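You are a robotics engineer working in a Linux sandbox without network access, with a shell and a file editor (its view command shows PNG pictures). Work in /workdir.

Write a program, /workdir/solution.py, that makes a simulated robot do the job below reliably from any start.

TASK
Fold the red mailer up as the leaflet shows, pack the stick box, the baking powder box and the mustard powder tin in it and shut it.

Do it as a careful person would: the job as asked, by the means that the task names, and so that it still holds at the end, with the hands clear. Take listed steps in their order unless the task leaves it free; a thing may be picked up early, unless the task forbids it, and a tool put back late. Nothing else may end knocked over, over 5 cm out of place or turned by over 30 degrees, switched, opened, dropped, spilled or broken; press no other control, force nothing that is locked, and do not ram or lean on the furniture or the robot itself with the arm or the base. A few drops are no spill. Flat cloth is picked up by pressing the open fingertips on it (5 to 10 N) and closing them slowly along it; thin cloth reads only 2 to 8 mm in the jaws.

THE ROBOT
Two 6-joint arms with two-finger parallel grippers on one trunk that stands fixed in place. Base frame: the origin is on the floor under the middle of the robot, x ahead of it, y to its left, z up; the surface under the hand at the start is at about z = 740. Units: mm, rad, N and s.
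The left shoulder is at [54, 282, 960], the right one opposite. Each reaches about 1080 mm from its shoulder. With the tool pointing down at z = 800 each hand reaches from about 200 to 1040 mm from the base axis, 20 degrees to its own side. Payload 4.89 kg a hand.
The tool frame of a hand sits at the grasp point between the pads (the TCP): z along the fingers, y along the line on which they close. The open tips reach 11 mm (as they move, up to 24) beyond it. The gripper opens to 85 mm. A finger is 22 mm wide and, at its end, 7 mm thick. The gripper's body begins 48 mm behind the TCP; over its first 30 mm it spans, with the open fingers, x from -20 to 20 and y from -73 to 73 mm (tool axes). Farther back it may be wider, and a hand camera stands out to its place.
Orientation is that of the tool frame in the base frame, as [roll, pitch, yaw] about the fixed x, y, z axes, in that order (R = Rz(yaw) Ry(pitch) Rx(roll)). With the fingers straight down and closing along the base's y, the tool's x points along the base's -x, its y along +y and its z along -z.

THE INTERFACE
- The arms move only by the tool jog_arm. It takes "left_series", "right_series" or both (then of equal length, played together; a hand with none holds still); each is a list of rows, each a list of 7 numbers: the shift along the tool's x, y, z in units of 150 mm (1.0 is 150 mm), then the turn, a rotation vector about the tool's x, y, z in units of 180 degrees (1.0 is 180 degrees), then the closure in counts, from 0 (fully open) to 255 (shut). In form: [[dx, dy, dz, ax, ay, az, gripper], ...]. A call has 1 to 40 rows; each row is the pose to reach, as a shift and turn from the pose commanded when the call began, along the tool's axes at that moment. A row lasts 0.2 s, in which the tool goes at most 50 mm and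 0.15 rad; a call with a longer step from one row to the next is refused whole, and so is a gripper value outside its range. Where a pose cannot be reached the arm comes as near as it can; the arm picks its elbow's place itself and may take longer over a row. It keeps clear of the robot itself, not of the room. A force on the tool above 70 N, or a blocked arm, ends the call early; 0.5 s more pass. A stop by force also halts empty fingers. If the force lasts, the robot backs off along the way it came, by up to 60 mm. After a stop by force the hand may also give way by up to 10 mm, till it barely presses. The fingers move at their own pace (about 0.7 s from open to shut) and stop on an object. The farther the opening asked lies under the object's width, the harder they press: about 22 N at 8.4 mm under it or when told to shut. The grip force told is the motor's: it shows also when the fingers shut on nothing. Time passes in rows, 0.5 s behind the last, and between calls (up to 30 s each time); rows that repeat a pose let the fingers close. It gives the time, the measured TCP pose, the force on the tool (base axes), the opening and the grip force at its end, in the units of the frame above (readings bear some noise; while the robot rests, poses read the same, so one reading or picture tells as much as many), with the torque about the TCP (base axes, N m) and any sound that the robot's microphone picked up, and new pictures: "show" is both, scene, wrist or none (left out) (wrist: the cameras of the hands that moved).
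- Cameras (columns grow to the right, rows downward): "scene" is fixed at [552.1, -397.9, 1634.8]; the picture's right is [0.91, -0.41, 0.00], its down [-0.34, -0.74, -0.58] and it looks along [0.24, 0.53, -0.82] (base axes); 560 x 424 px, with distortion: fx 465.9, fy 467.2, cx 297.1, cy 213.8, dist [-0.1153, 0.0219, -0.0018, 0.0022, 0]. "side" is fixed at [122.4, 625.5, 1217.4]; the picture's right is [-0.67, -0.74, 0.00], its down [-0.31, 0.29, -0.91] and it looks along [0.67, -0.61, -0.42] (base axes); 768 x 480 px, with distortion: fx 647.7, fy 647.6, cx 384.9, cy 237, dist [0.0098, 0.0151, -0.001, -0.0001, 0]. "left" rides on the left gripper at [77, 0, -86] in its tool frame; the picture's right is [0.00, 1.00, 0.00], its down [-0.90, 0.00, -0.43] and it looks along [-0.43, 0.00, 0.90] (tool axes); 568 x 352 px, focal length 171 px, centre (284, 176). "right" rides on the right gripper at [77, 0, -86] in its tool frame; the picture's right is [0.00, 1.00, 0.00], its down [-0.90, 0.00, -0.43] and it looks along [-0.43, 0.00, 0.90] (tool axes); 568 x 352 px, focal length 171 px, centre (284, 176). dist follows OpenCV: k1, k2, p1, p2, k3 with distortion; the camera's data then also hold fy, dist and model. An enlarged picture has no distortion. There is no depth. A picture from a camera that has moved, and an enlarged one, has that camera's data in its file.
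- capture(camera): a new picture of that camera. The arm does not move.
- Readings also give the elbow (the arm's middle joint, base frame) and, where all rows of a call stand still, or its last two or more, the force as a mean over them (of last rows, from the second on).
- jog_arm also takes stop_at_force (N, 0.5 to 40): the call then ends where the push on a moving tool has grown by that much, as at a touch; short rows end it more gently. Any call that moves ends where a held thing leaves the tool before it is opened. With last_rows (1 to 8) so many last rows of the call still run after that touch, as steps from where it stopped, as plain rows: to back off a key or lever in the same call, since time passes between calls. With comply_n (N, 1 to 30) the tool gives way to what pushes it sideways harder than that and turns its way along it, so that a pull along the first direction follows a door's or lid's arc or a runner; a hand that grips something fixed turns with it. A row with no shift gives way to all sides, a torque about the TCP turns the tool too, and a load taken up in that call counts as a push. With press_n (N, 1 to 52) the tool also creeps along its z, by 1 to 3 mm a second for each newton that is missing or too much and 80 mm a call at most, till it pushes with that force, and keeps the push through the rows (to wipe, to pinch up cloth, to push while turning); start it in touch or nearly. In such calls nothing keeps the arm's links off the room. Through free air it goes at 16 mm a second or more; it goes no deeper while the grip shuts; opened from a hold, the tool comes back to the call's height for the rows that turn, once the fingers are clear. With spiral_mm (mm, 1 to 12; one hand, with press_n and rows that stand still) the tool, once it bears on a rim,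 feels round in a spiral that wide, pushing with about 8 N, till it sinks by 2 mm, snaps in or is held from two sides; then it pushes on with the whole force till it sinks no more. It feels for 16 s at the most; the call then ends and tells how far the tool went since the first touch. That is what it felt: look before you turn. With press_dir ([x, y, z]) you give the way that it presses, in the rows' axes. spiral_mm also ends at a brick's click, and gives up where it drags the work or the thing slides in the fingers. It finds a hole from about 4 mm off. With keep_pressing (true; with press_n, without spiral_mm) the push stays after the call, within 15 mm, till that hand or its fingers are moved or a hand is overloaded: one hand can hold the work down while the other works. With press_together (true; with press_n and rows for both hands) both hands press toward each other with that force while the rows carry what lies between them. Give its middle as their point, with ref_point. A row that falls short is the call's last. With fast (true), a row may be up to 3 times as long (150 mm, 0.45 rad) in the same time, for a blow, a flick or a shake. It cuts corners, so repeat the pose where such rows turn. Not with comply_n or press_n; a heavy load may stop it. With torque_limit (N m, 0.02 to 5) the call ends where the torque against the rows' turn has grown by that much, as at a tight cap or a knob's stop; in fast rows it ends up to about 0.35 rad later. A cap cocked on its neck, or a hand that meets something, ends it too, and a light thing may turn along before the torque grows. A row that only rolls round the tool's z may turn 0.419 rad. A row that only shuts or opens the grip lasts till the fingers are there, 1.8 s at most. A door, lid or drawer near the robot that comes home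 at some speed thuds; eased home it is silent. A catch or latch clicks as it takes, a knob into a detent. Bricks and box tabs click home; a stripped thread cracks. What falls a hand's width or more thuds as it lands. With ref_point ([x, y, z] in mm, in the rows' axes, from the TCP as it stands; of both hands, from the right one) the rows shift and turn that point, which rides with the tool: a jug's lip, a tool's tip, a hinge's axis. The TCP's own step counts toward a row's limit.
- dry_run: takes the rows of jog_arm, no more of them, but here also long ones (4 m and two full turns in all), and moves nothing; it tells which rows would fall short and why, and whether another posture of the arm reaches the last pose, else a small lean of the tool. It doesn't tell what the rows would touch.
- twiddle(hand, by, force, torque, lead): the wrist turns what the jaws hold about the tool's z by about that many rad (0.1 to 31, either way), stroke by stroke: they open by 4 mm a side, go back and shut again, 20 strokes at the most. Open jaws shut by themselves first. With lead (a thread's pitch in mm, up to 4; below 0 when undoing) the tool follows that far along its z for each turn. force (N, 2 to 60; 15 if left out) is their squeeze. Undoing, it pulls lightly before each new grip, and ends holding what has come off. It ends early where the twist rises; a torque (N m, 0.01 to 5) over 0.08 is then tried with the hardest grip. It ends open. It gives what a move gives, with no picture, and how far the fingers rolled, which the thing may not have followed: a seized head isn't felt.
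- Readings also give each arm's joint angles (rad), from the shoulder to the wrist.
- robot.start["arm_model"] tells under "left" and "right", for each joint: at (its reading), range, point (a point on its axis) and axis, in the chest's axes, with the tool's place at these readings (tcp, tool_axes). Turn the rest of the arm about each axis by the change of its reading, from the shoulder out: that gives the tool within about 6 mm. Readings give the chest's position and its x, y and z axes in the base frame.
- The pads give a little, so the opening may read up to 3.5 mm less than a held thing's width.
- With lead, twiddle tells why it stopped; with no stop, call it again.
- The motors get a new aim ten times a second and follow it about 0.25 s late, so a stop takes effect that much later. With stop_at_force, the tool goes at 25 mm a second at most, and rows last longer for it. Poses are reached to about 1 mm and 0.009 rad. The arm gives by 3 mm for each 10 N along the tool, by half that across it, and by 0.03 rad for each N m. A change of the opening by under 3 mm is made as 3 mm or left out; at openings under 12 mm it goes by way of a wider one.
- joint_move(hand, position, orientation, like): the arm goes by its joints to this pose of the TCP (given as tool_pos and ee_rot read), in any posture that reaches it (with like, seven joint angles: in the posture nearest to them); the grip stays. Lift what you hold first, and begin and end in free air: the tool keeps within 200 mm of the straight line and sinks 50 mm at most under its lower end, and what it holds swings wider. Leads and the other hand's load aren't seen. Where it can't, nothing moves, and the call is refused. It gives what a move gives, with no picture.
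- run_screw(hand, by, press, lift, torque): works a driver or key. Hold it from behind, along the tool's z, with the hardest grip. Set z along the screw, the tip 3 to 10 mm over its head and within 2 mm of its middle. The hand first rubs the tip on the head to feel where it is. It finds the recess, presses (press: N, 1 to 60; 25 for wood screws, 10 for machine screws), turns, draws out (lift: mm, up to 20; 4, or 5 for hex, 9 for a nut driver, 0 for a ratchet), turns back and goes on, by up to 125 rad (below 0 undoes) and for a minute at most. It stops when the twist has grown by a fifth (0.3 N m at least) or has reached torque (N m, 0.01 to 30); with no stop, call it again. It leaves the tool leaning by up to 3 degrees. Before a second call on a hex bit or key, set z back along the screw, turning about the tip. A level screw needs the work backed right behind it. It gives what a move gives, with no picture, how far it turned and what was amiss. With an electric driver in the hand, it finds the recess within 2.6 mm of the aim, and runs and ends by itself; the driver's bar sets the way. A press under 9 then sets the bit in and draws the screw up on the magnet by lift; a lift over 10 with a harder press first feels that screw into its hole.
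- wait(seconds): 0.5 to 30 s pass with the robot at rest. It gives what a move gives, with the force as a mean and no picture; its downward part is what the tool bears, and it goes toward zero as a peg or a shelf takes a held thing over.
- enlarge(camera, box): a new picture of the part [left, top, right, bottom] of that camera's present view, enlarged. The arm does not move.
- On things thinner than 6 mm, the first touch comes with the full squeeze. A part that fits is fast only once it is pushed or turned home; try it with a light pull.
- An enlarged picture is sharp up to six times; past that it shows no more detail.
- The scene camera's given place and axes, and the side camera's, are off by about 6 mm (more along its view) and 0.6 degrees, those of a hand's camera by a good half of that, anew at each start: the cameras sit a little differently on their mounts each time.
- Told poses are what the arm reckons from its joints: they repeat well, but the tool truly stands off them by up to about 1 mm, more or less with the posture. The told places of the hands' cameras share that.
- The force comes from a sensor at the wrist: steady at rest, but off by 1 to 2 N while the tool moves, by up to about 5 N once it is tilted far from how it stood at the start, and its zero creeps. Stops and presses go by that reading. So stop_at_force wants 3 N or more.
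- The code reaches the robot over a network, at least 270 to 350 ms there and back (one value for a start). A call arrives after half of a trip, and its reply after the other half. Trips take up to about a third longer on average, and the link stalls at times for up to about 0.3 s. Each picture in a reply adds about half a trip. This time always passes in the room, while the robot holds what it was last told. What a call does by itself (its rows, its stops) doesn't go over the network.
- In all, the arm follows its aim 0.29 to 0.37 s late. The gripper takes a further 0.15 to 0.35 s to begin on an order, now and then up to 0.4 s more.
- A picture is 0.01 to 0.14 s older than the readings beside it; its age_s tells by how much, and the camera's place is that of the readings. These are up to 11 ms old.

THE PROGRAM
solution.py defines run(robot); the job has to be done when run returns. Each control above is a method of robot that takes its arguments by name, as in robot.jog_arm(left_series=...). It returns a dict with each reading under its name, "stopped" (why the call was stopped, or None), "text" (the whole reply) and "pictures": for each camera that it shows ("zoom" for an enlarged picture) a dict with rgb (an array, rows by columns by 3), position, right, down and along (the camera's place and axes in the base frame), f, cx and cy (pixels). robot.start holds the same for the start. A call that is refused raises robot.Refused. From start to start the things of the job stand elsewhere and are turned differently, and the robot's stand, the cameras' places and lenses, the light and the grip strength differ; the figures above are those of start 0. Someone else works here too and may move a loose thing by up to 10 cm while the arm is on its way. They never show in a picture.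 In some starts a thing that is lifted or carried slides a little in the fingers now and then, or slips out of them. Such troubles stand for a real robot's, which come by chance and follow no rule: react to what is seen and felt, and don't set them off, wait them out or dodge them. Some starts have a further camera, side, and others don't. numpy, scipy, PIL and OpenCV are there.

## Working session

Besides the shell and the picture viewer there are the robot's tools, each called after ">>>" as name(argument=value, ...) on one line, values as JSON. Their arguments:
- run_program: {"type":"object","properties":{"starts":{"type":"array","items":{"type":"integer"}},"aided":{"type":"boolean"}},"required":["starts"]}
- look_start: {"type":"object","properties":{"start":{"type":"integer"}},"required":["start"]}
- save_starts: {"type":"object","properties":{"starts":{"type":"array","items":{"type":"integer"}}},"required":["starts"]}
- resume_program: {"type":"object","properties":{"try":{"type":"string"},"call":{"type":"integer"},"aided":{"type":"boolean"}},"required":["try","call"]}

Start 0 reads:
clock: 0.0
left_tool_pos: [559.8, 265.6, 1072.0]
left_ee_rot: [-3.142, 0.0, -3.141]
left_wrist_force: [0.0, 0.0, 0.0]
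left_wrist_torque: [0.0, 0.0, 0.0]
left_gripper_width: 85.3
left_gripper_force: 0.0
left_joint angles: [0.04, 0.047, 0.0, 1.703, 1.751, 1.571, 0.04]
left_elbow: [79.9, 412.0, 1385.2]
right_tool_pos: [531.6, -271.3, 994.8]
right_ee_rot: [3.14, 0.001, 3.14]
right_wrist_force: [0.0, 0.0, 0.0]
right_wrist_torque: [0.0, 0.0, 0.0]
right_gripper_width: 85.3
right_gripper_force: 0.1
right_joint angles: [0.03, 0.03, 0.0, 1.929, 1.96, 1.571, 0.033]
right_elbow: [71.9, -413.1, 1385.0]
chest position: [0.0, 0.0, 959.9]
chest axes: [[1.0, 0.0, 0.0], [0.0, 1.0, 0.0], [0.0, 0.0, 1.0]]
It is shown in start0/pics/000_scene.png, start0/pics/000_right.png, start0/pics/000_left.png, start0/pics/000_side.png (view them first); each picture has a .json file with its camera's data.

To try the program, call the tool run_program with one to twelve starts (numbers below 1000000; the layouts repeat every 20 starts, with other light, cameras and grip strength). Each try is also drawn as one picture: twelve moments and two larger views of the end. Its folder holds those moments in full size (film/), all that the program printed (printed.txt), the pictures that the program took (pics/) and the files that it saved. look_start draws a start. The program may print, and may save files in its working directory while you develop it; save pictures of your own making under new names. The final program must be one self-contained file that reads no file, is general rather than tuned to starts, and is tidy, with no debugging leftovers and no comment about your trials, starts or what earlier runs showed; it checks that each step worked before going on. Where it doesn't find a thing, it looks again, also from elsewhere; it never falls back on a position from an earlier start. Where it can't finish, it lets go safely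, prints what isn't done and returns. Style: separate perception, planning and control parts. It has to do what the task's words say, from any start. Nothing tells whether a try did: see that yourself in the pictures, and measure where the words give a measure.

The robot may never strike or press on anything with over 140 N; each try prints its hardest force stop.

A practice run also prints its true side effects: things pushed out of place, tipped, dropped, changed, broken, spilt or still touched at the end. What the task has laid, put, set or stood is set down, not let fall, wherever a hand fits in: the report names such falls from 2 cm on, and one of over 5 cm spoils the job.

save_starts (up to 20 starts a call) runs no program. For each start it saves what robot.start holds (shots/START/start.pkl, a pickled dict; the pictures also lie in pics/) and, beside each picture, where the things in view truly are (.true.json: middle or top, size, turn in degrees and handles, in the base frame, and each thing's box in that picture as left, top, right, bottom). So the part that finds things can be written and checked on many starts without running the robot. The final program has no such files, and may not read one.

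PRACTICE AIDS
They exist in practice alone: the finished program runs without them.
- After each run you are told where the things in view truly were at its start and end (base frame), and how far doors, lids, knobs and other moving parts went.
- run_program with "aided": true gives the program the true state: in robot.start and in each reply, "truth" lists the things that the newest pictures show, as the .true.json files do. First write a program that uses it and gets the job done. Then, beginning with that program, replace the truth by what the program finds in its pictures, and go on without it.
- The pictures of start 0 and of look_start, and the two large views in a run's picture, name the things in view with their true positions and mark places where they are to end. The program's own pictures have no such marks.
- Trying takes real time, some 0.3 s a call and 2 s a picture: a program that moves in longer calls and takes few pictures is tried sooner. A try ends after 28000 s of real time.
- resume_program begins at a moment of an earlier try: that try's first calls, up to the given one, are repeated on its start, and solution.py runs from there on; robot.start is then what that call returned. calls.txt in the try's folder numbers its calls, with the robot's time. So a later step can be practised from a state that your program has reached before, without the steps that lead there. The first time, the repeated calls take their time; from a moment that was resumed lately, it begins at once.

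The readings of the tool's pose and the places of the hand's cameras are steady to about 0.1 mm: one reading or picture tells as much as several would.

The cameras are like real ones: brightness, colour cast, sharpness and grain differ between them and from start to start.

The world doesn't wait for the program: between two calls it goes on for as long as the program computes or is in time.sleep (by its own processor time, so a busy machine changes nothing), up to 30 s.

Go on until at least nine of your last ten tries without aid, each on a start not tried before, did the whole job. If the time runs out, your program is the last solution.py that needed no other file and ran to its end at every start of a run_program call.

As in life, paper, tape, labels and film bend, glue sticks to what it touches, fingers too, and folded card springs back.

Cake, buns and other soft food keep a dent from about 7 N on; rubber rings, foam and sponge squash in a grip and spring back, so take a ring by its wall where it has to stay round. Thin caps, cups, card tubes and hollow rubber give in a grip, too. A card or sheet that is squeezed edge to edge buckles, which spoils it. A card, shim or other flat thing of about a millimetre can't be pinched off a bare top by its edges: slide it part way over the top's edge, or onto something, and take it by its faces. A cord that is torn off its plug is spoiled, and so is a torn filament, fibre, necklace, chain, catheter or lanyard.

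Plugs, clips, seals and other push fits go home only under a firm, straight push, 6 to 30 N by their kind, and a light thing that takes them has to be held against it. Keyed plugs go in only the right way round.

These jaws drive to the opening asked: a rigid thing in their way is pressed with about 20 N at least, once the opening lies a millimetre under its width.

```bash
cd /workdir; ls -laR . | head -60; for f in start0/pics/*.json; do echo $f; cat $f; echo; done; nproc; free -g
```

```text
.:
total 16
drwxr-xr-x  4 agent agent 4096 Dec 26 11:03 .
drwxr-xr-x 22 root  root  4096 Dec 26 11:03 ..
drwxr-xr-x  2 agent agent 4096 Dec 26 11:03 pics
drwxr-xr-x  3 agent agent 4096 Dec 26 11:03 start0

./pics:
total 8
drwxr-xr-x 2 agent agent 4096 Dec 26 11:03 .
drwxr-xr-x 4 agent agent 4096 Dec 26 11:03 ..

./start0:
total 12
drwxr-xr-x 3 agent agent 4096 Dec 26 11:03 .
drwxr-xr-x 4 agent agent 4096 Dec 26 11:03 ..
drwxr-xr-x 2 agent agent 4096 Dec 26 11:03 pics

./start0/pics:
total 1408
drwxr-xr-x 2 agent agent   4096 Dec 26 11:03 .
drwxr-xr-x 3 agent agent   4096 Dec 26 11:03 ..
-rw-r--r-- 1 agent agent    193 Jan  1  1970 000_left.json
-rw-r--r-- 1 agent agent 268069 Jan  1  1970 000_left.png
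-rw-r--r-- 1 agent agent    192 Jan  1  1970 000_right.json
-rw-r--r-- 1 agent agent 289195 Jan  1  1970 000_right.png
-rw-r--r-- 1 agent agent    274 Jan  1  1970 000_scene.json
-rw-r--r-- 1 agent agent 349640 Jan  1  1970 000_scene.png
-rw-r--r-- 1 agent agent    273 Jan  1  1970 000_side.json
-rw-r--r-- 1 agent agent 500248 Jan  1  1970 000_side.png
start0/pics/000_left.json
{"position": [482.8, 265.2, 1158.1], "right": [0.0005, 1.0, 0.0004], "down": [0.9019, -0.0006, 0.4319], "along": [0.4319, 0.0002, -0.9019], "f": 171.0, "cx": 284.0, "cy": 176.0, "age_s": 0.032}
start0/pics/000_right.json
{"position": [455.0, -271.2, 1080.2], "right": [0.0032, 1.0, 0.0016], "down": [0.901, -0.0035, 0.4337], "along": [0.4337, 0.0001, -0.901], "f": 171.0, "cx": 284.0, "cy": 176.0, "age_s": 0.027}
start0/pics/000_scene.json
{"position": [552.1, -397.9, 1634.8], "right": [0.9116, -0.411, 0.0], "down": [-0.3359, -0.745, -0.5763], "along": [0.2369, 0.5254, -0.8172], "f": 465.9, "cx": 297.1, "cy": 213.8, "fy": 467.2, "dist": [-0.1153, 0.0219, -0.0018, 0.0022, 0], "model": "radial", "age_s": 0.068}
start0/pics/000_side.json
{"position": [122.4, 625.5, 1217.4], "right": [-0.6725, -0.7401, 0.0], "down": [-0.3144, 0.2857, -0.9053], "along": [0.67, -0.6088, -0.4248], "f": 647.7, "cx": 384.9, "cy": 237.0, "fy": 647.6, "dist": [0.0098, 0.0151, -0.001, -0.0001, 0], "model": "radial", "age_s": 0.067}
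2
               total        used        free      shared  buff/cache   available
Mem:               3           0           3           0           0           3
Swap:              0           0           0
```

View /workdir/start0/pics/000_scene.png

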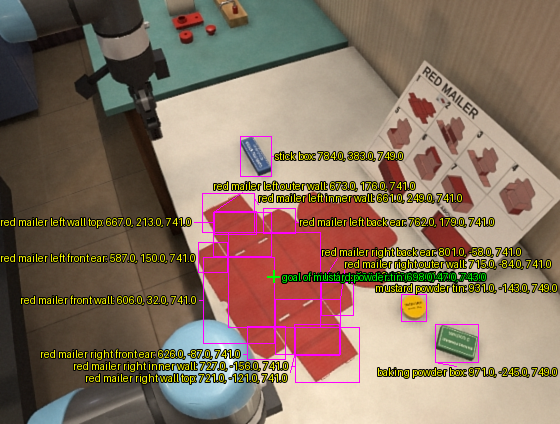

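View /workdir/start0/pics/000_right.png

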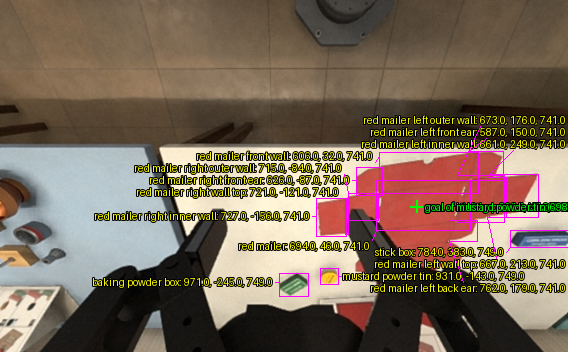

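View /workdir/start0/pics/000_left.png

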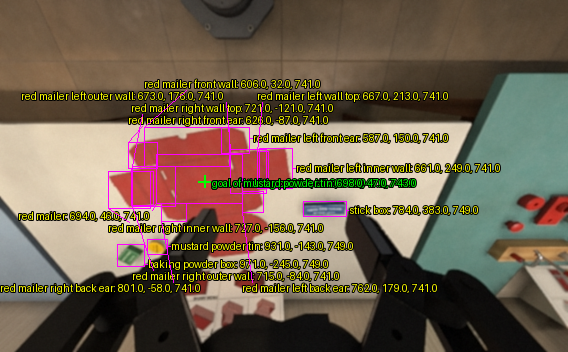

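View /workdir/start0/pics/000_side.png

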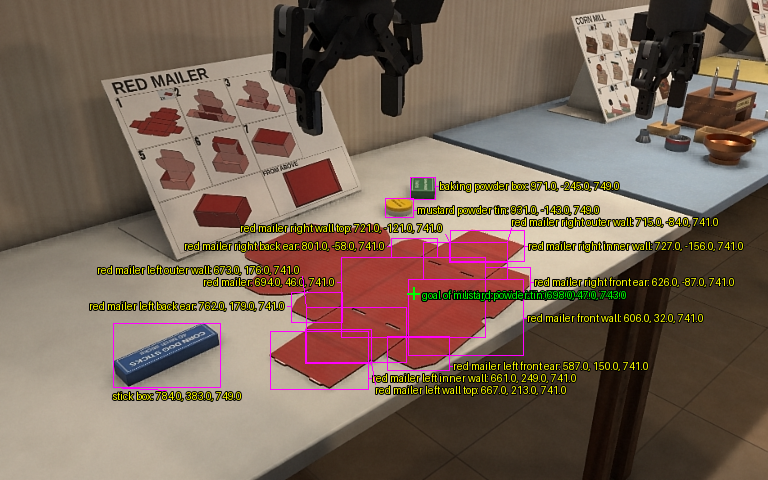

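>>> save_starts(starts=[0,1,2,3,4,5,6,7,8,9,10,11,12,13,14,15,16,17,18,19])

```text
shots/0: start.pkl, pics/000_scene.true.json, pics/000_right.true.json, pics/000_left.true.json, pics/000_side.true.json
shots/1: start.pkl, pics/000_scene.true.json, pics/000_right.true.json, pics/000_left.true.json, pics/000_side.true.json
shots/2: start.pkl, pics/000_scene.true.json, pics/000_right.true.json, pics/000_left.true.json, pics/000_side.true.json
shots/3: start.pkl, pics/000_scene.true.json, pics/000_right.true.json, pics/000_left.true.json, pics/000_side.true.json
shots/4: start.pkl, pics/000_scene.true.json, pics/000_right.true.json, pics/000_left.true.json, pics/000_side.true.json
shots/5: start.pkl, pics/000_scene.true.json, pics/000_right.true.json, pics/000_left.true.json, pics/000_side.true.json
shots/6: start.pkl, pics/000_scene.true.json, pics/000_right.true.json, pics/000_left.true.json, pics/000_side.true.json
shots/7: start.pkl, pics/000_scene.true.json, pics/000_right.true.json, pics/000_left.true.json, pics/000_side.true.json
shots/8: start.pkl, pics/000_scene.true.json, pics/000_right.true.json, pics/000_left.true.json, pics/000_side.true.json
shots/9: start.pkl, pics/000_scene.true.json, pics/000_right.true.json, pics/000_left.true.json, pics/000_side.true.json
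shots/10: start.pkl, pics/000_scene.true.json, pics/000_right.true.json, pics/000_left.true.json, pics/000_side.true.json
shots/11: start.pkl, pics/000_scene.true.json, pics/000_right.true.json, pics/000_left.true.json, pics/000_side.true.json
shots/12: start.pkl, pics/000_scene.true.json, pics/000_right.true.json, pics/000_left.true.json, pics/000_side.true.json
shots/13: start.pkl, pics/000_scene.true.json, pics/000_right.true.json, pics/000_left.true.json, pics/000_side.true.json
shots/14: start.pkl, pics/000_scene.true.json, pics/000_right.true.json, pics/000_left.true.json, pics/000_side.true.json
shots/15: start.pkl, pics/000_scene.true.json, pics/000_right.true.json, pics/000_left.true.json, pics/000_side.true.json
shots/16: start.pkl, pics/000_scene.true.json, pics/000_right.true.json, pics/000_left.true.json, pics/000_side.true.json
shots/17: start.pkl, pics/000_scene.true.json, pics/000_right.true.json, pics/000_left.true.json, pics/000_side.true.json
shots/18: start.pkl, pics/000_scene.true.json, pics/000_right.true.json, pics/000_left.true.json, pics/000_side.true.json
shots/19: start.pkl, pics/000_scene.true.json, pics/000_right.true.json, pics/000_left.true.json, pics/000_side.true.json
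```

```bash
cd /workdir; ls -R shots | head -40; cat shots/0/pics/*scene.true.json
```

```text
shots:
0
1
10
11
12
13
14
15
16
17
18
19
2
3
4
5
6
7
8
9

shots/0:
pics
start.pkl

shots/0/pics:
000_left.json
000_left.png
000_left.true.json
000_right.json
000_right.png
000_right.true.json
000_scene.json
000_scene.png
000_scene.true.json
000_side.json
000_side.png
000_side.true.json

{"time_s": 0.0, "things": [{"name": "red mailer", "centre": [694.0, 46.0, 741.0], "size": [196.0, 113.0, 3.0], "yaw": -81.0, "tilt": 0, "foot_top_z": [740.0, 743.0], "box": [228, 232, 320, 327]}, {"name": "stick box", "centre": [784.0, 383.0, 749.0], "size": [120.0, 36.0, 18.0], "yaw": 92.0, "tilt": 0, "foot_top_z": [740.0, 758.0], "box": [240, 136, 271, 176]}, {"name": "red mailer inside", "top": [698.0, 47.0, 743.0], "size": [152.0, 86.0], "yaw": -81.0}, {"name": "baking powder box", "centre": [971.0, -245.0, 749.0], "size": [75.0, 48.0, 18.0], "yaw": 135.0, "tilt": 0, "foot_top_z": [740.0, 758.0], "box": [435, 324, 478, 362]}, {"name": "mustard powder tin", "centre": [931.0, -143.0, 749.0], "size": [51.0, 51.0, 18.0], "yaw": -16.0, "tilt": 0, "foot_top_z": [740.0, 758.0], "box": [401, 294, 426, 321]}, {"name": "red mailer right front ear", "centre": [626.0, -87.0, 741.0], "handles": [[633.0, -105.0, 741.0]], "moves": "turns", "axis": [-0.99, -0.16, 0.0], "pivot": [620.0, -62.0, 741.0], "now": -0.0, "shut_open": [90.0, 0.0], "box": [247, 326, 285, 359]}, {"name": "red mailer right inner wall", "centre": [727.0, -156.0, 741.0], "handles": [[731.0, -181.0, 741.0]], "moves": "turns", "axis": [-0.99, -0.16, 0.0], "pivot": [722.0, -124.0, 741.0], "now": 0.0, "shut_open": [90.0, 0.0], "box": [295, 327, 359, 382]}, {"name": "red mailer left inner wall", "centre": [661.0, 249.0, 741.0], "handles": [[657.0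, 274.0, 741.0]], "moves": "turns", "axis": [0.99, 0.16, 0.0], "pivot": [666.0, 216.0, 741.0], "now": 0.0, "shut_open": [90.0, 0.0], "box": [202, 193, 254, 232]}, {"name": "red mailer right wall top", "centre": [721.0, -121.0, 741.0], "moves": "turns", "axis": [-0.99, -0.16, 0.0], "pivot": [721.0, -117.0, 741.0], "now": 0.0, "shut_open": [90.0, 0.0], "box": [294, 324, 339, 355]}, {"name": "red mailer left front ear", "centre": [587.0, 150.0, 741.0], "handles": [[588.0, 170.0, 741.0]], "moves": "turns", "axis": [0.99, 0.16, 0.0], "pivot": [589.0, 125.0, 741.0], "now": -0.0, "shut_open": [90.0, 0.0], "box": [198, 242, 227, 272]}, {"name": "red mailer left wall top", "centre": [667.0, 213.0, 741.0], "moves": "turns", "axis": [0.99, 0.16, 0.0], "pivot": [668.0, 209.0, 741.0], "now": 0.0, "shut_open": [90.0, 0.0], "box": [214, 211, 256, 234]}, {"name": "red mailer left outer wall", "centre": [673.0, 176.0, 741.0], "moves": "turns", "axis": [0.99, 0.16, 0.0], "pivot": [678.0, 143.0, 741.0], "now": -0.0, "shut_open": [90.0, 0.0], "box": [213, 212, 271, 256]}, {"name": "red mailer right outer wall", "centre": [715.0, -84.0, 741.0], "moves": "turns", "axis": [-0.99, -0.16, 0.0], "pivot": [710.0, -51.0, 741.0], "now": -0.0, "shut_open": [90.0, 0.0], "box": [275, 299, 340, 354]}, {"name": "red mailer left back ear", "centre": [762.0, 179.0, 741.0], "handles": [[755.0, 197.0, 741.0]], "moves": "turns", "axis": [0.99, 0.16, 0.0], "pivot": [768.0, 154.0, 741.0], "now": 0.0, "shut_open": [90.0, 0.0], "box": [263, 208, 295, 233]}, {"name": "red mailer front wall", "centre": [606.0, 32.0, 741.0], "moves": "turns", "axis": [-0.16, 0.99, 0.0], "pivot": [638.0, 37.0, 741.0], "now": 0.0, "shut_open": [90.0, 0.0], "box": [203, 257, 274, 343]}, {"name": "red mailer right back ear", "centre": [801.0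, -58.0, 741.0], "handles": [[800.0, -78.0, 741.0]], "moves": "turns", "axis": [-0.99, -0.16, 0.0], "pivot": [799.0, -33.0, 741.0], "now": 0.0, "shut_open": [90.0, 0.0], "box": [321, 282, 353, 315]}]}
```

```bash
cd /workdir; cat > summ.py <<'E'
import json,glob,pickle,numpy as np
for s in range(20):
    T={}
    for f in glob.glob(f'shots/{s}/pics/*.true.json'):
        for t in json.load(open(f))['things']: T[t['name']]=t
    st=pickle.load(open(f'shots/{s}/start.pkl','rb'))
    print(s,list(st['pictures']), st['left_tool_pos'],st['right_tool_pos'], st.get('chest position'))
    for n,t in T.items():
        if 'size' in t: print('    ',n,t.get('centre',t.get('top')),t['size'],t['yaw'])
    print('   other:',[n.replace('red mailer ','') for n,t in T.items() if 'size' not in t and not any(k in n for k in ['ear','wall'])])
print(st.keys()); print(st['text']); print(st['arm_model'])
E
python3 summ.py
```

```text
0 ['scene', 'right', 'left', 'side'] [559.8, 265.6, 1072.0] [531.6, -271.3, 994.8] [0.0, 0.0, 959.9]
     red mailer [694.0, 46.0, 741.0] [196.0, 113.0, 3.0] -81.0
     stick box [784.0, 383.0, 749.0] [120.0, 36.0, 18.0] 92.0
     red mailer inside [698.0, 47.0, 743.0] [152.0, 86.0] -81.0
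     baking powder box [971.0, -245.0, 749.0] [75.0, 48.0, 18.0] 135.0
     mustard powder tin [931.0, -143.0, 749.0] [51.0, 51.0, 18.0] -16.0
   other: []
1 ['scene', 'right', 'left', 'side'] [630.9, 278.4, 1075.1] [648.6, -234.2, 1022.1] [-0.0, 0.2, 960.1]
     red mailer [507.0, 129.0, 741.0] [196.0, 113.0, 3.0] -93.0
     stick box [669.0, 334.0, 749.0] [120.0, 36.0, 18.0] -110.0
     red mailer inside [511.0, 129.0, 743.0] [152.0, 86.0] -93.0
     baking powder box [622.0, -176.0, 749.0] [75.0, 48.0, 18.0] 2.0
     mustard powder tin [499.0, -178.0, 749.0] [51.0, 51.0, 18.0] 60.0
   other: ['left lid wing', 'right lid wing', 'lid']
2 ['scene', 'right', 'left', 'side'] [623.5, 187.5, 1033.4] [666.1, -348.1, 1062.6] [0.0, 0.0, 959.9]
     red mailer [572.0, 24.0, 741.0] [196.0, 113.0, 3.0] 70.0
     stick box [536.0, 350.0, 749.0] [120.0, 36.0, 18.0] 67.0
     red mailer inside [568.0, 25.0, 743.0] [152.0, 86.0] 70.0
     baking powder box [435.0, -341.0, 749.0] [75.0, 48.0, 18.0] -1.0
     mustard powder tin [566.0, -306.0, 749.0] [51.0, 51.0, 18.0] -156.0
     mailer leaflet [942.0, 55.0, 873.0] [420.0, 193.0, 265.0] -89.0
   other: ['right lid wing', 'lid']
3 ['scene', 'right', 'left', 'side'] [654.4, 239.9, 1025.9] [506.5, -352.5, 1003.0] [-0.2, -0.2, 959.9]
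     red mailer [589.0, -41.0, 741.0] [196.0, 113.0, 3.0] -79.0
     stick box [727.0, 240.0, 749.0] [120.0, 36.0, 18.0] 179.0
     red mailer inside [593.0, -40.0, 743.0] [152.0, 86.0] -79.0
     baking powder box [676.0, -363.0, 749.0] [75.0, 48.0, 18.0] -67.0
     mustard powder tin [510.0, -275.0, 749.0] [51.0, 51.0, 18.0] 58.0
   other: ['left lid wing']
4 ['scene', 'right', 'left', 'side'] [542.7, 140.3, 981.1] [681.4, -358.7, 989.6] [0.1, 0.0, 960.0]
     red mailer [660.0, -72.0, 741.0] [196.0, 113.0, 3.0] -61.0
     stick box [758.0, 355.0, 749.0] [120.0, 36.0, 18.0] 21.0
     red mailer inside [664.0, -70.0, 743.0] [152.0, 86.0] -61.0
     baking powder box [555.0, -313.0, 749.0] [75.0, 48.0, 18.0] 175.0
     mustard powder tin [784.0, -423.0, 749.0] [51.0, 51.0, 18.0] 146.0
   other: ['left lid wing']
5 ['scene', 'right', 'left', 'side'] [560.5, 7.0, 1064.0] [460.6, -432.9, 1076.4] [-0.0, -0.0, 960.2]
     red mailer [576.0, -152.0, 741.0] [196.0, 113.0, 3.0] 107.0
     stick box [625.0, 332.0, 749.0] [120.0, 36.0, 18.0] -156.0
     red mailer inside [573.0, -153.0, 743.0] [152.0, 86.0] 107.0
     baking powder box [642.0, -497.0, 749.0] [75.0, 48.0, 18.0] -150.0
     mustard powder tin [491.0, -420.0, 749.0] [51.0, 51.0, 18.0] -18.0
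   other: ['left lid wing', 'right lid wing']
6 ['scene', 'right', 'left', 'side'] [597.3, 186.2, 1006.4] [682.4, -357.2, 985.8] [0.0, -0.1, 960.0]
     red mailer [731.0, -13.0, 741.0] [196.0, 113.0, 3.0] -85.0
     stick box [867.0, 317.0, 749.0] [120.0, 36.0, 18.0] -90.0
     red mailer inside [735.0, -13.0, 743.0] [152.0, 86.0] -85.0
     baking powder box [777.0, -339.0, 749.0] [75.0, 48.0, 18.0] -18.0
     mustard powder tin [624.0, -388.0, 749.0] [51.0, 51.0, 18.0] -51.0
   other: []
7 ['scene', 'right', 'left', 'side'] [630.7, 203.2, 990.9] [675.1, -442.0, 1030.6] [-0.0, -0.0, 959.8]
     red mailer [715.0, -52.0, 741.0] [196.0, 113.0, 3.0] -65.0
     stick box [711.0, 428.0, 749.0] [120.0, 36.0, 18.0] -174.0
     red mailer inside [719.0, -51.0, 743.0] [152.0, 86.0] -65.0
     baking powder box [820.0, -403.0, 749.0] [75.0, 48.0, 18.0] -70.0
     mustard powder tin [622.0, -276.0, 749.0] [51.0, 51.0, 18.0] -176.0
   other: ['left lid wing']
8 ['scene', 'right', 'left', 'side'] [595.0, 135.9, 1029.0] [583.4, -432.9, 987.7] [-0.2, -0.0, 959.9]
     red mailer [647.0, -104.0, 741.0] [196.0, 113.0, 3.0] -55.0
     stick box [589.0, 214.0, 749.0] [120.0, 36.0, 18.0] 1.0
     red mailer inside [650.0, -101.0, 743.0] [152.0, 86.0] -55.0
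     baking powder box [758.0, -394.0, 749.0] [75.0, 48.0, 18.0] -166.0
     mustard powder tin [709.0, -494.0, 749.0] [51.0, 51.0, 18.0] -107.0
   other: ['left lid wing']
9 ['scene', 'right', 'left', 'side'] [550.0, 107.9, 990.8] [494.1, -365.0, 972.8] [0.1, 0.1, 960.1]
     red mailer [562.0, -135.0, 741.0] [196.0, 113.0, 3.0] -78.0
     stick box [509.0, 247.0, 749.0] [120.0, 36.0, 18.0] 169.0
     red mailer inside [566.0, -134.0, 743.0] [152.0, 86.0] -78.0
     baking powder box [665.0, -482.0, 749.0] [75.0, 48.0, 18.0] -24.0
     mustard powder tin [757.0, -362.0, 749.0] [51.0, 51.0, 18.0] 171.0
   other: ['left lid wing']
10 ['scene', 'right', 'left', 'side'] [629.2, 67.2, 1013.9] [623.0, -437.4, 1038.8] [-0.1, 0.1, 960.0]
     red mailer [683.0, -107.0, 741.0] [196.0, 113.0, 3.0] -67.0
     stick box [745.0, 204.0, 749.0] [120.0, 36.0, 18.0] 34.0
     red mailer inside [687.0, -106.0, 743.0] [152.0, 86.0] -67.0
     baking powder box [738.0, -502.0, 749.0] [75.0, 48.0, 18.0] 108.0
     mustard powder tin [885.0, -354.0, 749.0] [51.0, 51.0, 18.0] -176.0
   other: ['left lid wing', 'lid']
11 ['scene', 'right', 'left', 'side'] [536.9, 161.1, 1080.6] [580.2, -355.8, 1057.8] [-0.1, -0.1, 959.9]
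     red mailer [641.0, -108.0, 741.0] [196.0, 113.0, 3.0] 22.0
     stick box [614.0, 343.0, 749.0] [120.0, 36.0, 18.0] -33.0
     red mailer inside [640.0, -104.0, 743.0] [152.0, 86.0] 22.0
     baking powder box [683.0, -405.0, 749.0] [75.0, 48.0, 18.0] -168.0
     mustard powder tin [684.0, -307.0, 749.0] [51.0, 51.0, 18.0] 41.0
   other: ['tuck flap', 'lid', 'right lid wing', 'left lid wing']
12 ['scene', 'right', 'left', 'side'] [648.6, 286.1, 1053.5] [614.3, -286.5, 1015.8] [0.1, -0.0, 959.9]
     red mailer [656.0, 76.0, 741.0] [196.0, 113.0, 3.0] -56.0
     stick box [678.0, 383.0, 749.0] [120.0, 36.0, 18.0] 174.0
     red mailer inside [659.0, 79.0, 743.0] [152.0, 86.0] -56.0
     baking powder box [615.0, -249.0, 749.0] [75.0, 48.0, 18.0] 87.0
     mustard powder tin [546.0, -409.0, 749.0] [51.0, 51.0, 18.0] -151.0
   other: ['left lid wing', 'lid']
13 ['scene', 'right', 'left', 'side'] [516.3, 356.4, 983.6] [544.9, -132.9, 1016.0] [-0.1, 0.1, 960.1]
     red mailer [641.0, 133.0, 741.0] [196.0, 113.0, 3.0] -107.0
     stick box [873.0, 434.0, 749.0] [120.0, 36.0, 18.0] -10.0
     red mailer inside [645.0, 132.0, 743.0] [152.0, 86.0] -107.0
     baking powder box [778.0, -130.0, 749.0] [75.0, 48.0, 18.0] -101.0
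     mustard powder tin [647.0, -250.0, 749.0] [51.0, 51.0, 18.0] 103.0
   other: []
14 ['scene', 'right', 'left', 'side'] [682.0, 252.7, 1024.1] [493.3, -338.0, 1019.2] [0.1, -0.0, 960.0]
     red mailer [797.0, -51.0, 741.0] [196.0, 113.0, 3.0] 106.0
     stick box [818.0, 357.0, 749.0] [120.0, 36.0, 18.0] 171.0
     red mailer inside [794.0, -52.0, 743.0] [152.0, 86.0] 106.0
     baking powder box [817.0, -434.0, 749.0] [75.0, 48.0, 18.0] 171.0
     mustard powder tin [697.0, -380.0, 749.0] [51.0, 51.0, 18.0] 0.0
   other: ['left lid wing', 'tuck flap', 'right lid wing', 'lid']
15 ['scene', 'right', 'left', 'side'] [732.6, 341.7, 992.2] [568.9, -333.8, 1029.3] [-0.1, -0.1, 959.8]
     red mailer [640.0, 49.0, 741.0] [196.0, 113.0, 3.0] -150.0
     stick box [516.0, 310.0, 749.0] [120.0, 36.0, 18.0] -1.0
     red mailer inside [642.0, 45.0, 743.0] [152.0, 86.0] -150.0
     baking powder box [680.0, -304.0, 749.0] [75.0, 48.0, 18.0] 22.0
     mustard powder tin [498.0, -374.0, 749.0] [51.0, 51.0, 18.0] -41.0
   other: ['right lid wing', 'tuck flap', 'lid']
16 ['scene', 'right', 'left', 'side'] [534.3, 270.9, 1029.8] [652.2, -320.9, 1060.9] [0.0, 0.1, 960.2]
     red mailer [536.0, 28.0, 741.0] [196.0, 113.0, 3.0] -26.0
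     stick box [472.0, 356.0, 749.0] [120.0, 36.0, 18.0] -137.0
     red mailer inside [538.0, 31.0, 743.0] [152.0, 86.0] -26.0
     baking powder box [531.0, -299.0, 749.0] [75.0, 48.0, 18.0] 120.0
     mustard powder tin [674.0, -203.0, 749.0] [51.0, 51.0, 18.0] -157.0
   other: ['left lid wing', 'lid', 'tuck flap', 'right lid wing']
17 ['scene', 'right', 'left', 'side'] [600.7, 158.9, 982.7] [564.6, -340.0, 1024.6] [0.2, 0.2, 960.0]
     red mailer [648.0, 9.0, 741.0] [196.0, 113.0, 3.0] -127.0
     stick box [555.0, 238.0, 749.0] [120.0, 36.0, 18.0] 11.0
     red mailer inside [652.0, 7.0, 743.0] [152.0, 86.0] -127.0
     baking powder box [686.0, -300.0, 749.0] [75.0, 48.0, 18.0] 20.0
     mustard powder tin [723.0, -454.0, 749.0] [51.0, 51.0, 18.0] 4.0
   other: []
18 ['scene', 'right', 'left', 'side'] [539.7, 150.1, 996.0] [544.2, -379.7, 1004.6] [0.0, -0.1, 960.1]
     red mailer [585.0, -131.0, 741.0] [196.0, 113.0, 3.0] -66.0
     stick box [708.0, 265.0, 749.0] [120.0, 36.0, 18.0] 134.0
     red mailer inside [589.0, -129.0, 743.0] [152.0, 86.0] -66.0
     baking powder box [799.0, -275.0, 749.0] [75.0, 48.0, 18.0] -85.0
     mustard powder tin [551.0, -361.0, 749.0] [51.0, 51.0, 18.0] -28.0
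   other: ['left lid wing']
19 ['scene', 'right', 'left', 'side'] [618.0, 197.7, 1058.4] [558.2, -405.2, 1011.5] [0.1, -0.0, 960.0]
     red mailer [694.0, -46.0, 741.0] [196.0, 113.0, 3.0] -107.0
     stick box [621.0, 217.0, 749.0] [120.0, 36.0, 18.0] -93.0
     red mailer inside [697.0, -47.0, 743.0] [152.0, 86.0] -107.0
     baking powder box [783.0, -430.0, 749.0] [75.0, 48.0, 18.0] -148.0
     mustard powder tin [821.0, -322.0, 749.0] [51.0, 51.0, 18.0] -178.0
   other: []
dict_keys(['stopped', 'text', 'clock', 'left_tool_pos', 'left_ee_rot', 'left_wrist_force', 'left_wrist_torque', 'left_gripper_width', 'left_gripper_force', 'left_joint angles', 'left_elbow', 'right_tool_pos', 'right_ee_rot', 'right_wrist_force', 'right_wrist_torque', 'right_gripper_width', 'right_gripper_force', 'right_joint angles', 'right_elbow', 'chest position', 'chest axes', 'pictures', 'arm_model'])
clock: 0.0
left_tool_pos: [618.0, 197.7, 1058.4]
left_ee_rot: [-3.141, 0.0, 3.141]
left_wrist_force: [0.0, 0.0, 0.0]
left_wrist_torque: [0.0, 0.0, 0.0]
left_gripper_width: 85.3
left_gripper_force: 0.0
left_joint angles: [0.154, 0.239, 0.0, 1.518, 1.758, 1.571, 0.154]
left_elbow: [158.1, 397.9, 1372.8]
right_tool_pos: [558.2, -405.2, 1011.5]
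right_ee_rot: [3.14, 0.0, -3.138]
right_wrist_force: [0.0, 0.0, 0.0]
right_wrist_torque: [0.0, 0.0, 0.0]
right_gripper_width: 85.3
right_gripper_force: 0.0
right_joint angles: [-0.243, 0.026, 0.0, 1.887, 1.911, 1.569, -0.246]
right_elbow: [71.8, -416.0, 1384.9]
chest position: [0.1, -0.0, 960.0]
chest axes: [[1.0, 0.0, 0.0], [0.0, 1.0, 0.0], [0.0, 0.0, 1.0]]
{'left': {'at': [0.15411, 0.23824, 0.0, 1.51896, 1.7572, 1.57027, 0.15341], 'range': [[-2.96706, 2.96706], [-1.65806, 1.95477], [0.0, 0.0], [0.03491, 2.86234], [-1.15192, 4.76475], [-2.96706, 2.96706], [-3.05433, 3.05433]], 'point': [[60.0, 420.0, 0.0], [38.8, 283.6, 0.0], [38.8, 283.6, 0.0], [158.1, 397.7, 413.0], [538.7, 338.6, 340.3], [519.2, 213.1, 340.3], [618.0, 197.7, 240.3]], 'axis': [[0.0, 0.0, -1.0], [0.1535, 0.9882, 0.0], [0.0, 0.0, 0.0], [0.1535, 0.9882, 0.0], [-0.1535, -0.9882, 0.0], [0.9882, -0.1535, 0.0], [0.0001, 0.0005, 1.0]], 'slides': [False, False, False, False, False, False, False], 'tcp': [618.0, 197.6, 98.3], 'tool_axes': [[-1.0, 0.0006, 0.0001], [0.0006, 1.0, -0.0005], [-0.0001, -0.0005, -1.0]]}, 'right': {'at': [-0.24312, 0.02531, 0.0, 1.88653, 1.91096, 1.5694, -0.24609], 'range': [[-2.96706, 2.96706], [-1.65806, 1.95477], [0.0, 0.0], [0.03491, 2.86234], [-1.15192, 4.76475], [-2.96706, 2.96706], [-3.05433, 3.05433]], 'point': [[60.0, -420.0, 0.0], [93.2, -286.1, 0.0], [93.2, -286.1, 0.0], [72.2, -415.8, 424.9], [430.7, -504.7, 293.8], [461.3, -381.5, 293.8], [558.3, -405.4, 193.7]], 'axis': [[0.0, 0.0, 1.0], [0.2408, 0.9706, 0.0], [0.0, 0.0, 0.0], [0.2408, 0.9706, 0.0], [-0.2408, -0.9706, 0.0], [-0.9706, 0.2408, 0.0009], [-0.0005, 0.0016, -1.0]], 'slides': [False, False, False, False, False, False, False], 'tcp': [558.2, -405.2, 51.6], 'tool_axes': [[-1.0, -0.003, 0.0005], [-0.003, 1.0, 0.0016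], [-0.0005, 0.0016, -1.0]]}}
```

```bash
cd /workdir; python3 -c "
from PIL import Image
ims=[Image.open(f'shots/{s}/pics/000_scene.png') for s in range(20)]
print([i.size for i in ims])
for k in range(2):
    W=Image.new('RGB',(560*4,424*3))
    for j,i in enumerate(ims[k*10:k*10+10]): W.paste(i,((j%4)*560,(j//4)*424))
    W.save(f'/tmp/m{k}.png')
"
```

```text
[(560, 424), (560, 424), (560, 424), (560, 424), (560, 424), (560, 424), (560, 424), (560, 424), (560, 424), (560, 424), (560, 424), (560, 424), (560, 424), (560, 424), (560, 424), (560, 424), (560, 424), (560, 424), (560, 424), (560, 424)]
```

View /tmp/m0.png

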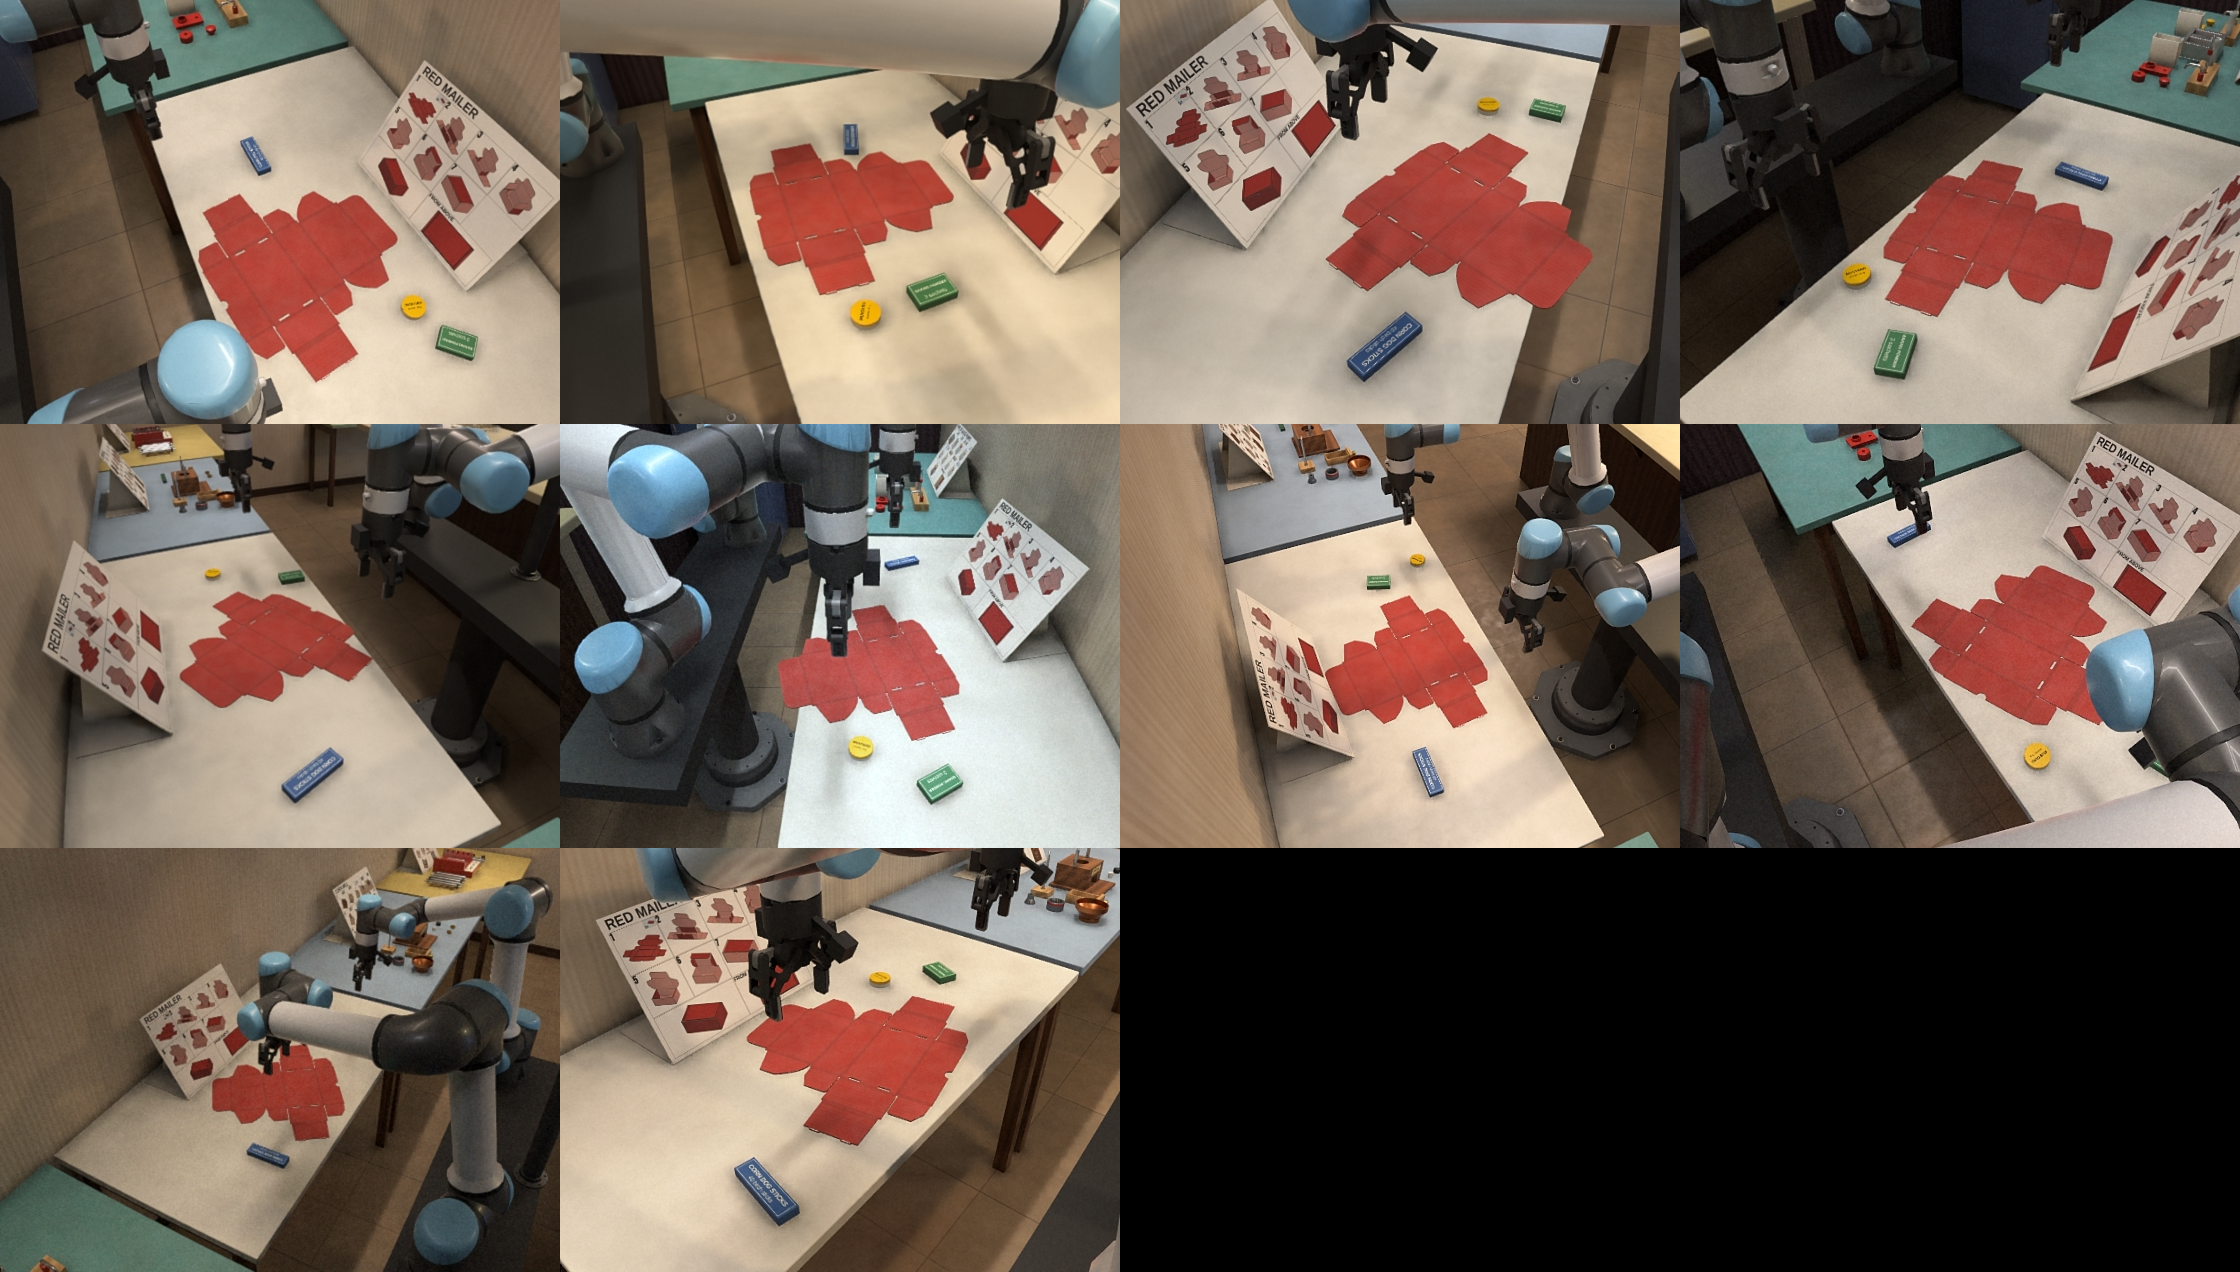

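View /tmp/m1.png

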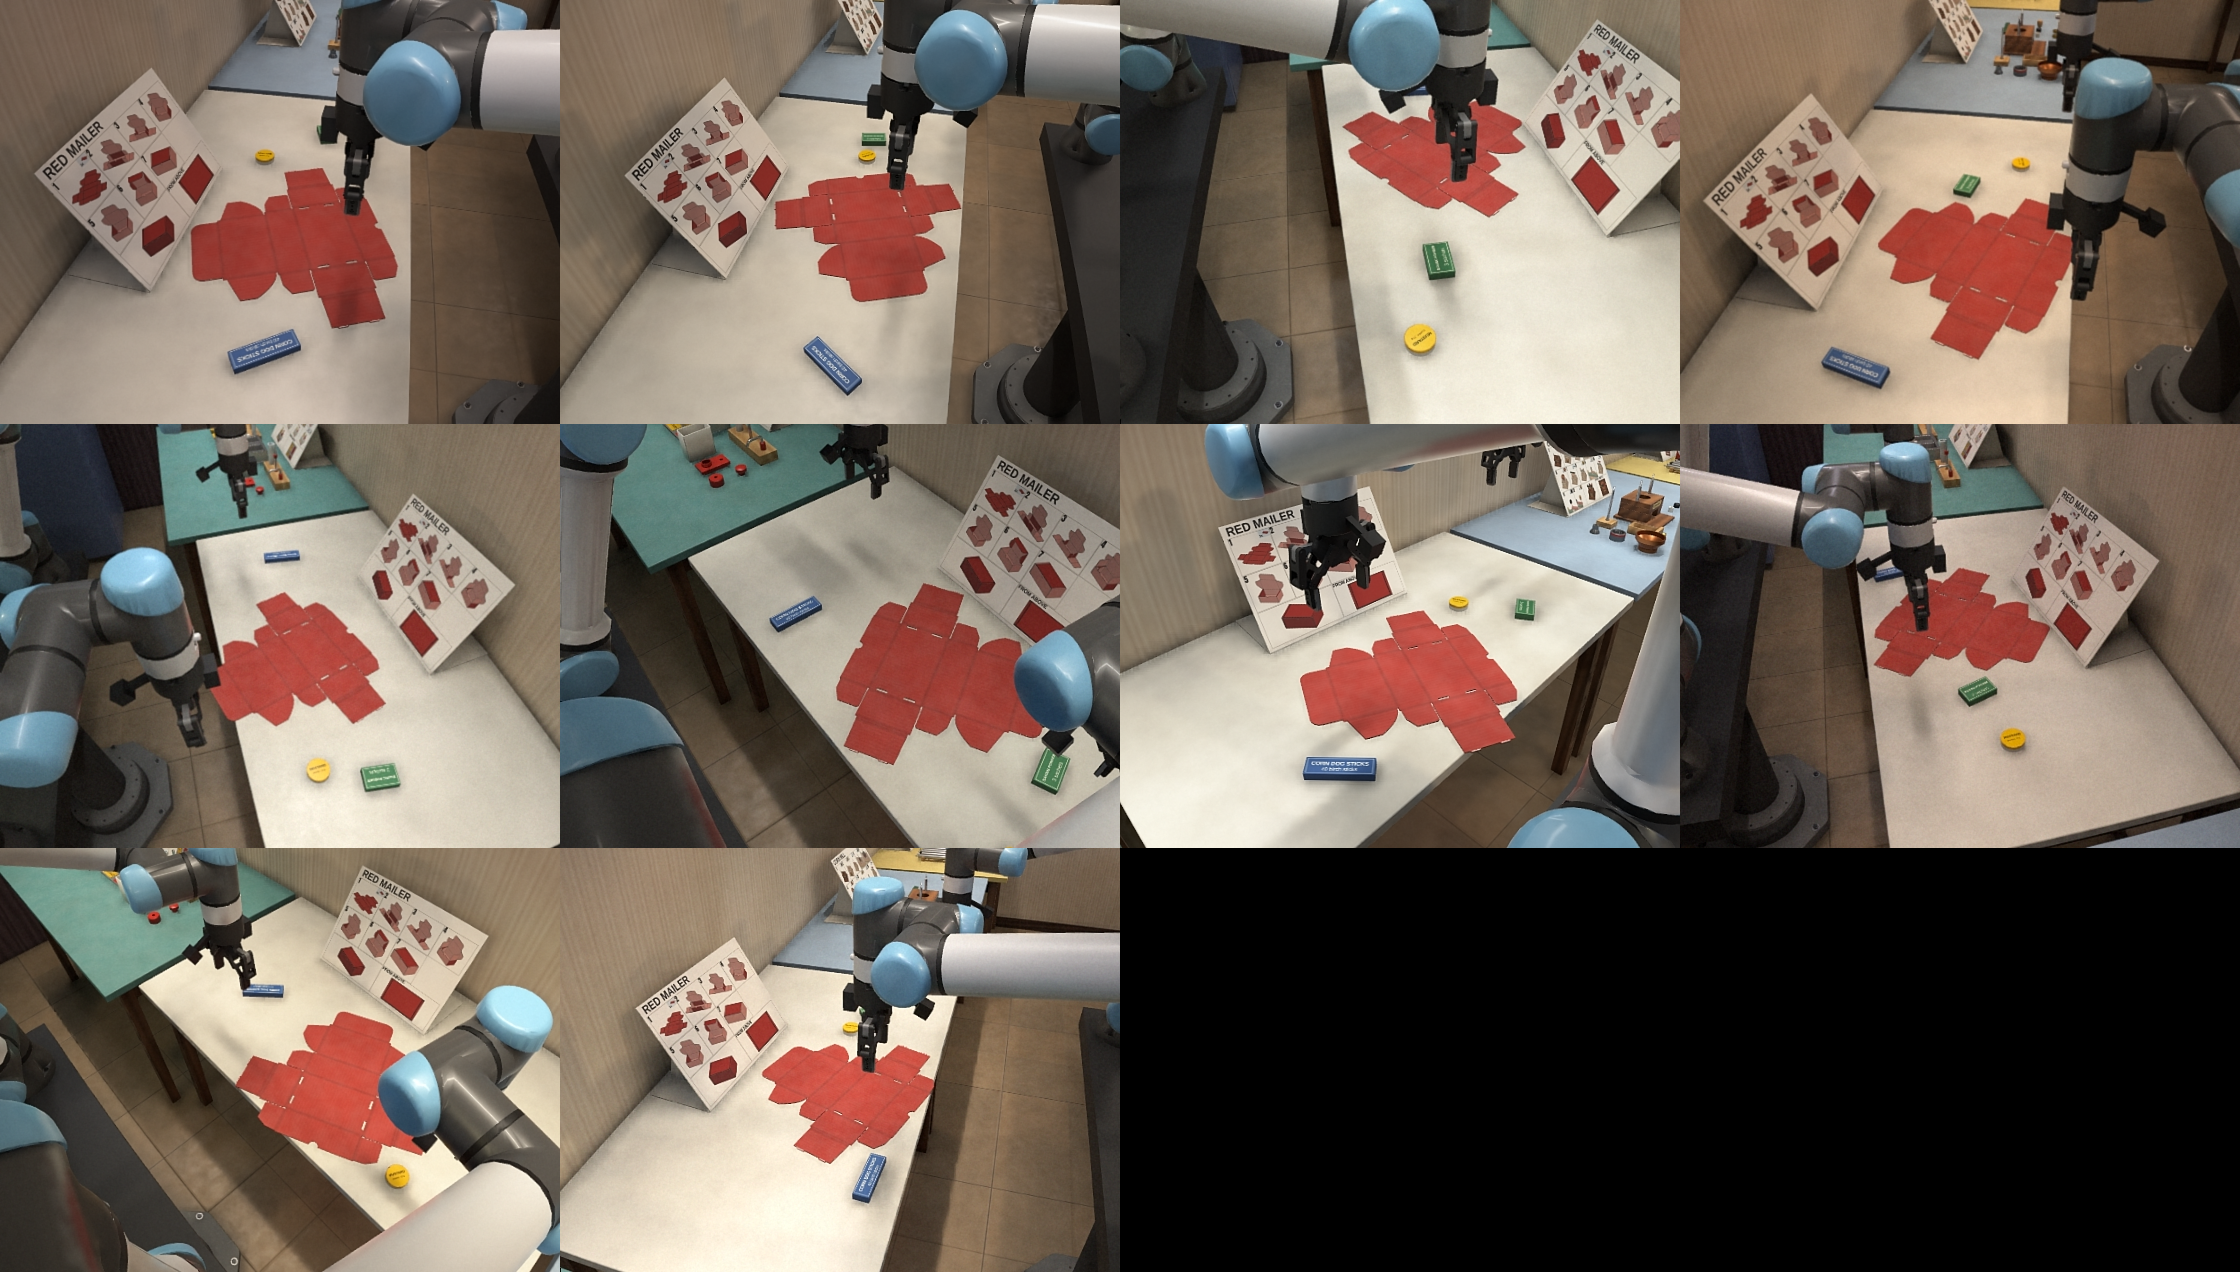

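```bash
cd /workdir; cat > solution.py <<'E'
import numpy as np
from PIL import Image
def run(robot):
    print(robot.start['text'])
    for t in robot.start.get('truth',[]): print(t)
    boxes=[(100,50,370,265),(105,85,185,145),(165,75,245,135),(225,65,305,125),(265,60,345,120),(130,140,210,200),(190,125,270,185),(240,110,320,170),(170,150,360,250),(240,220,540,400),(260,300,420,400)]
    for b in boxes:
        r=robot.enlarge(camera='side',box=list(b))
    print(r['text'])
E
```

```text
(no output)
```

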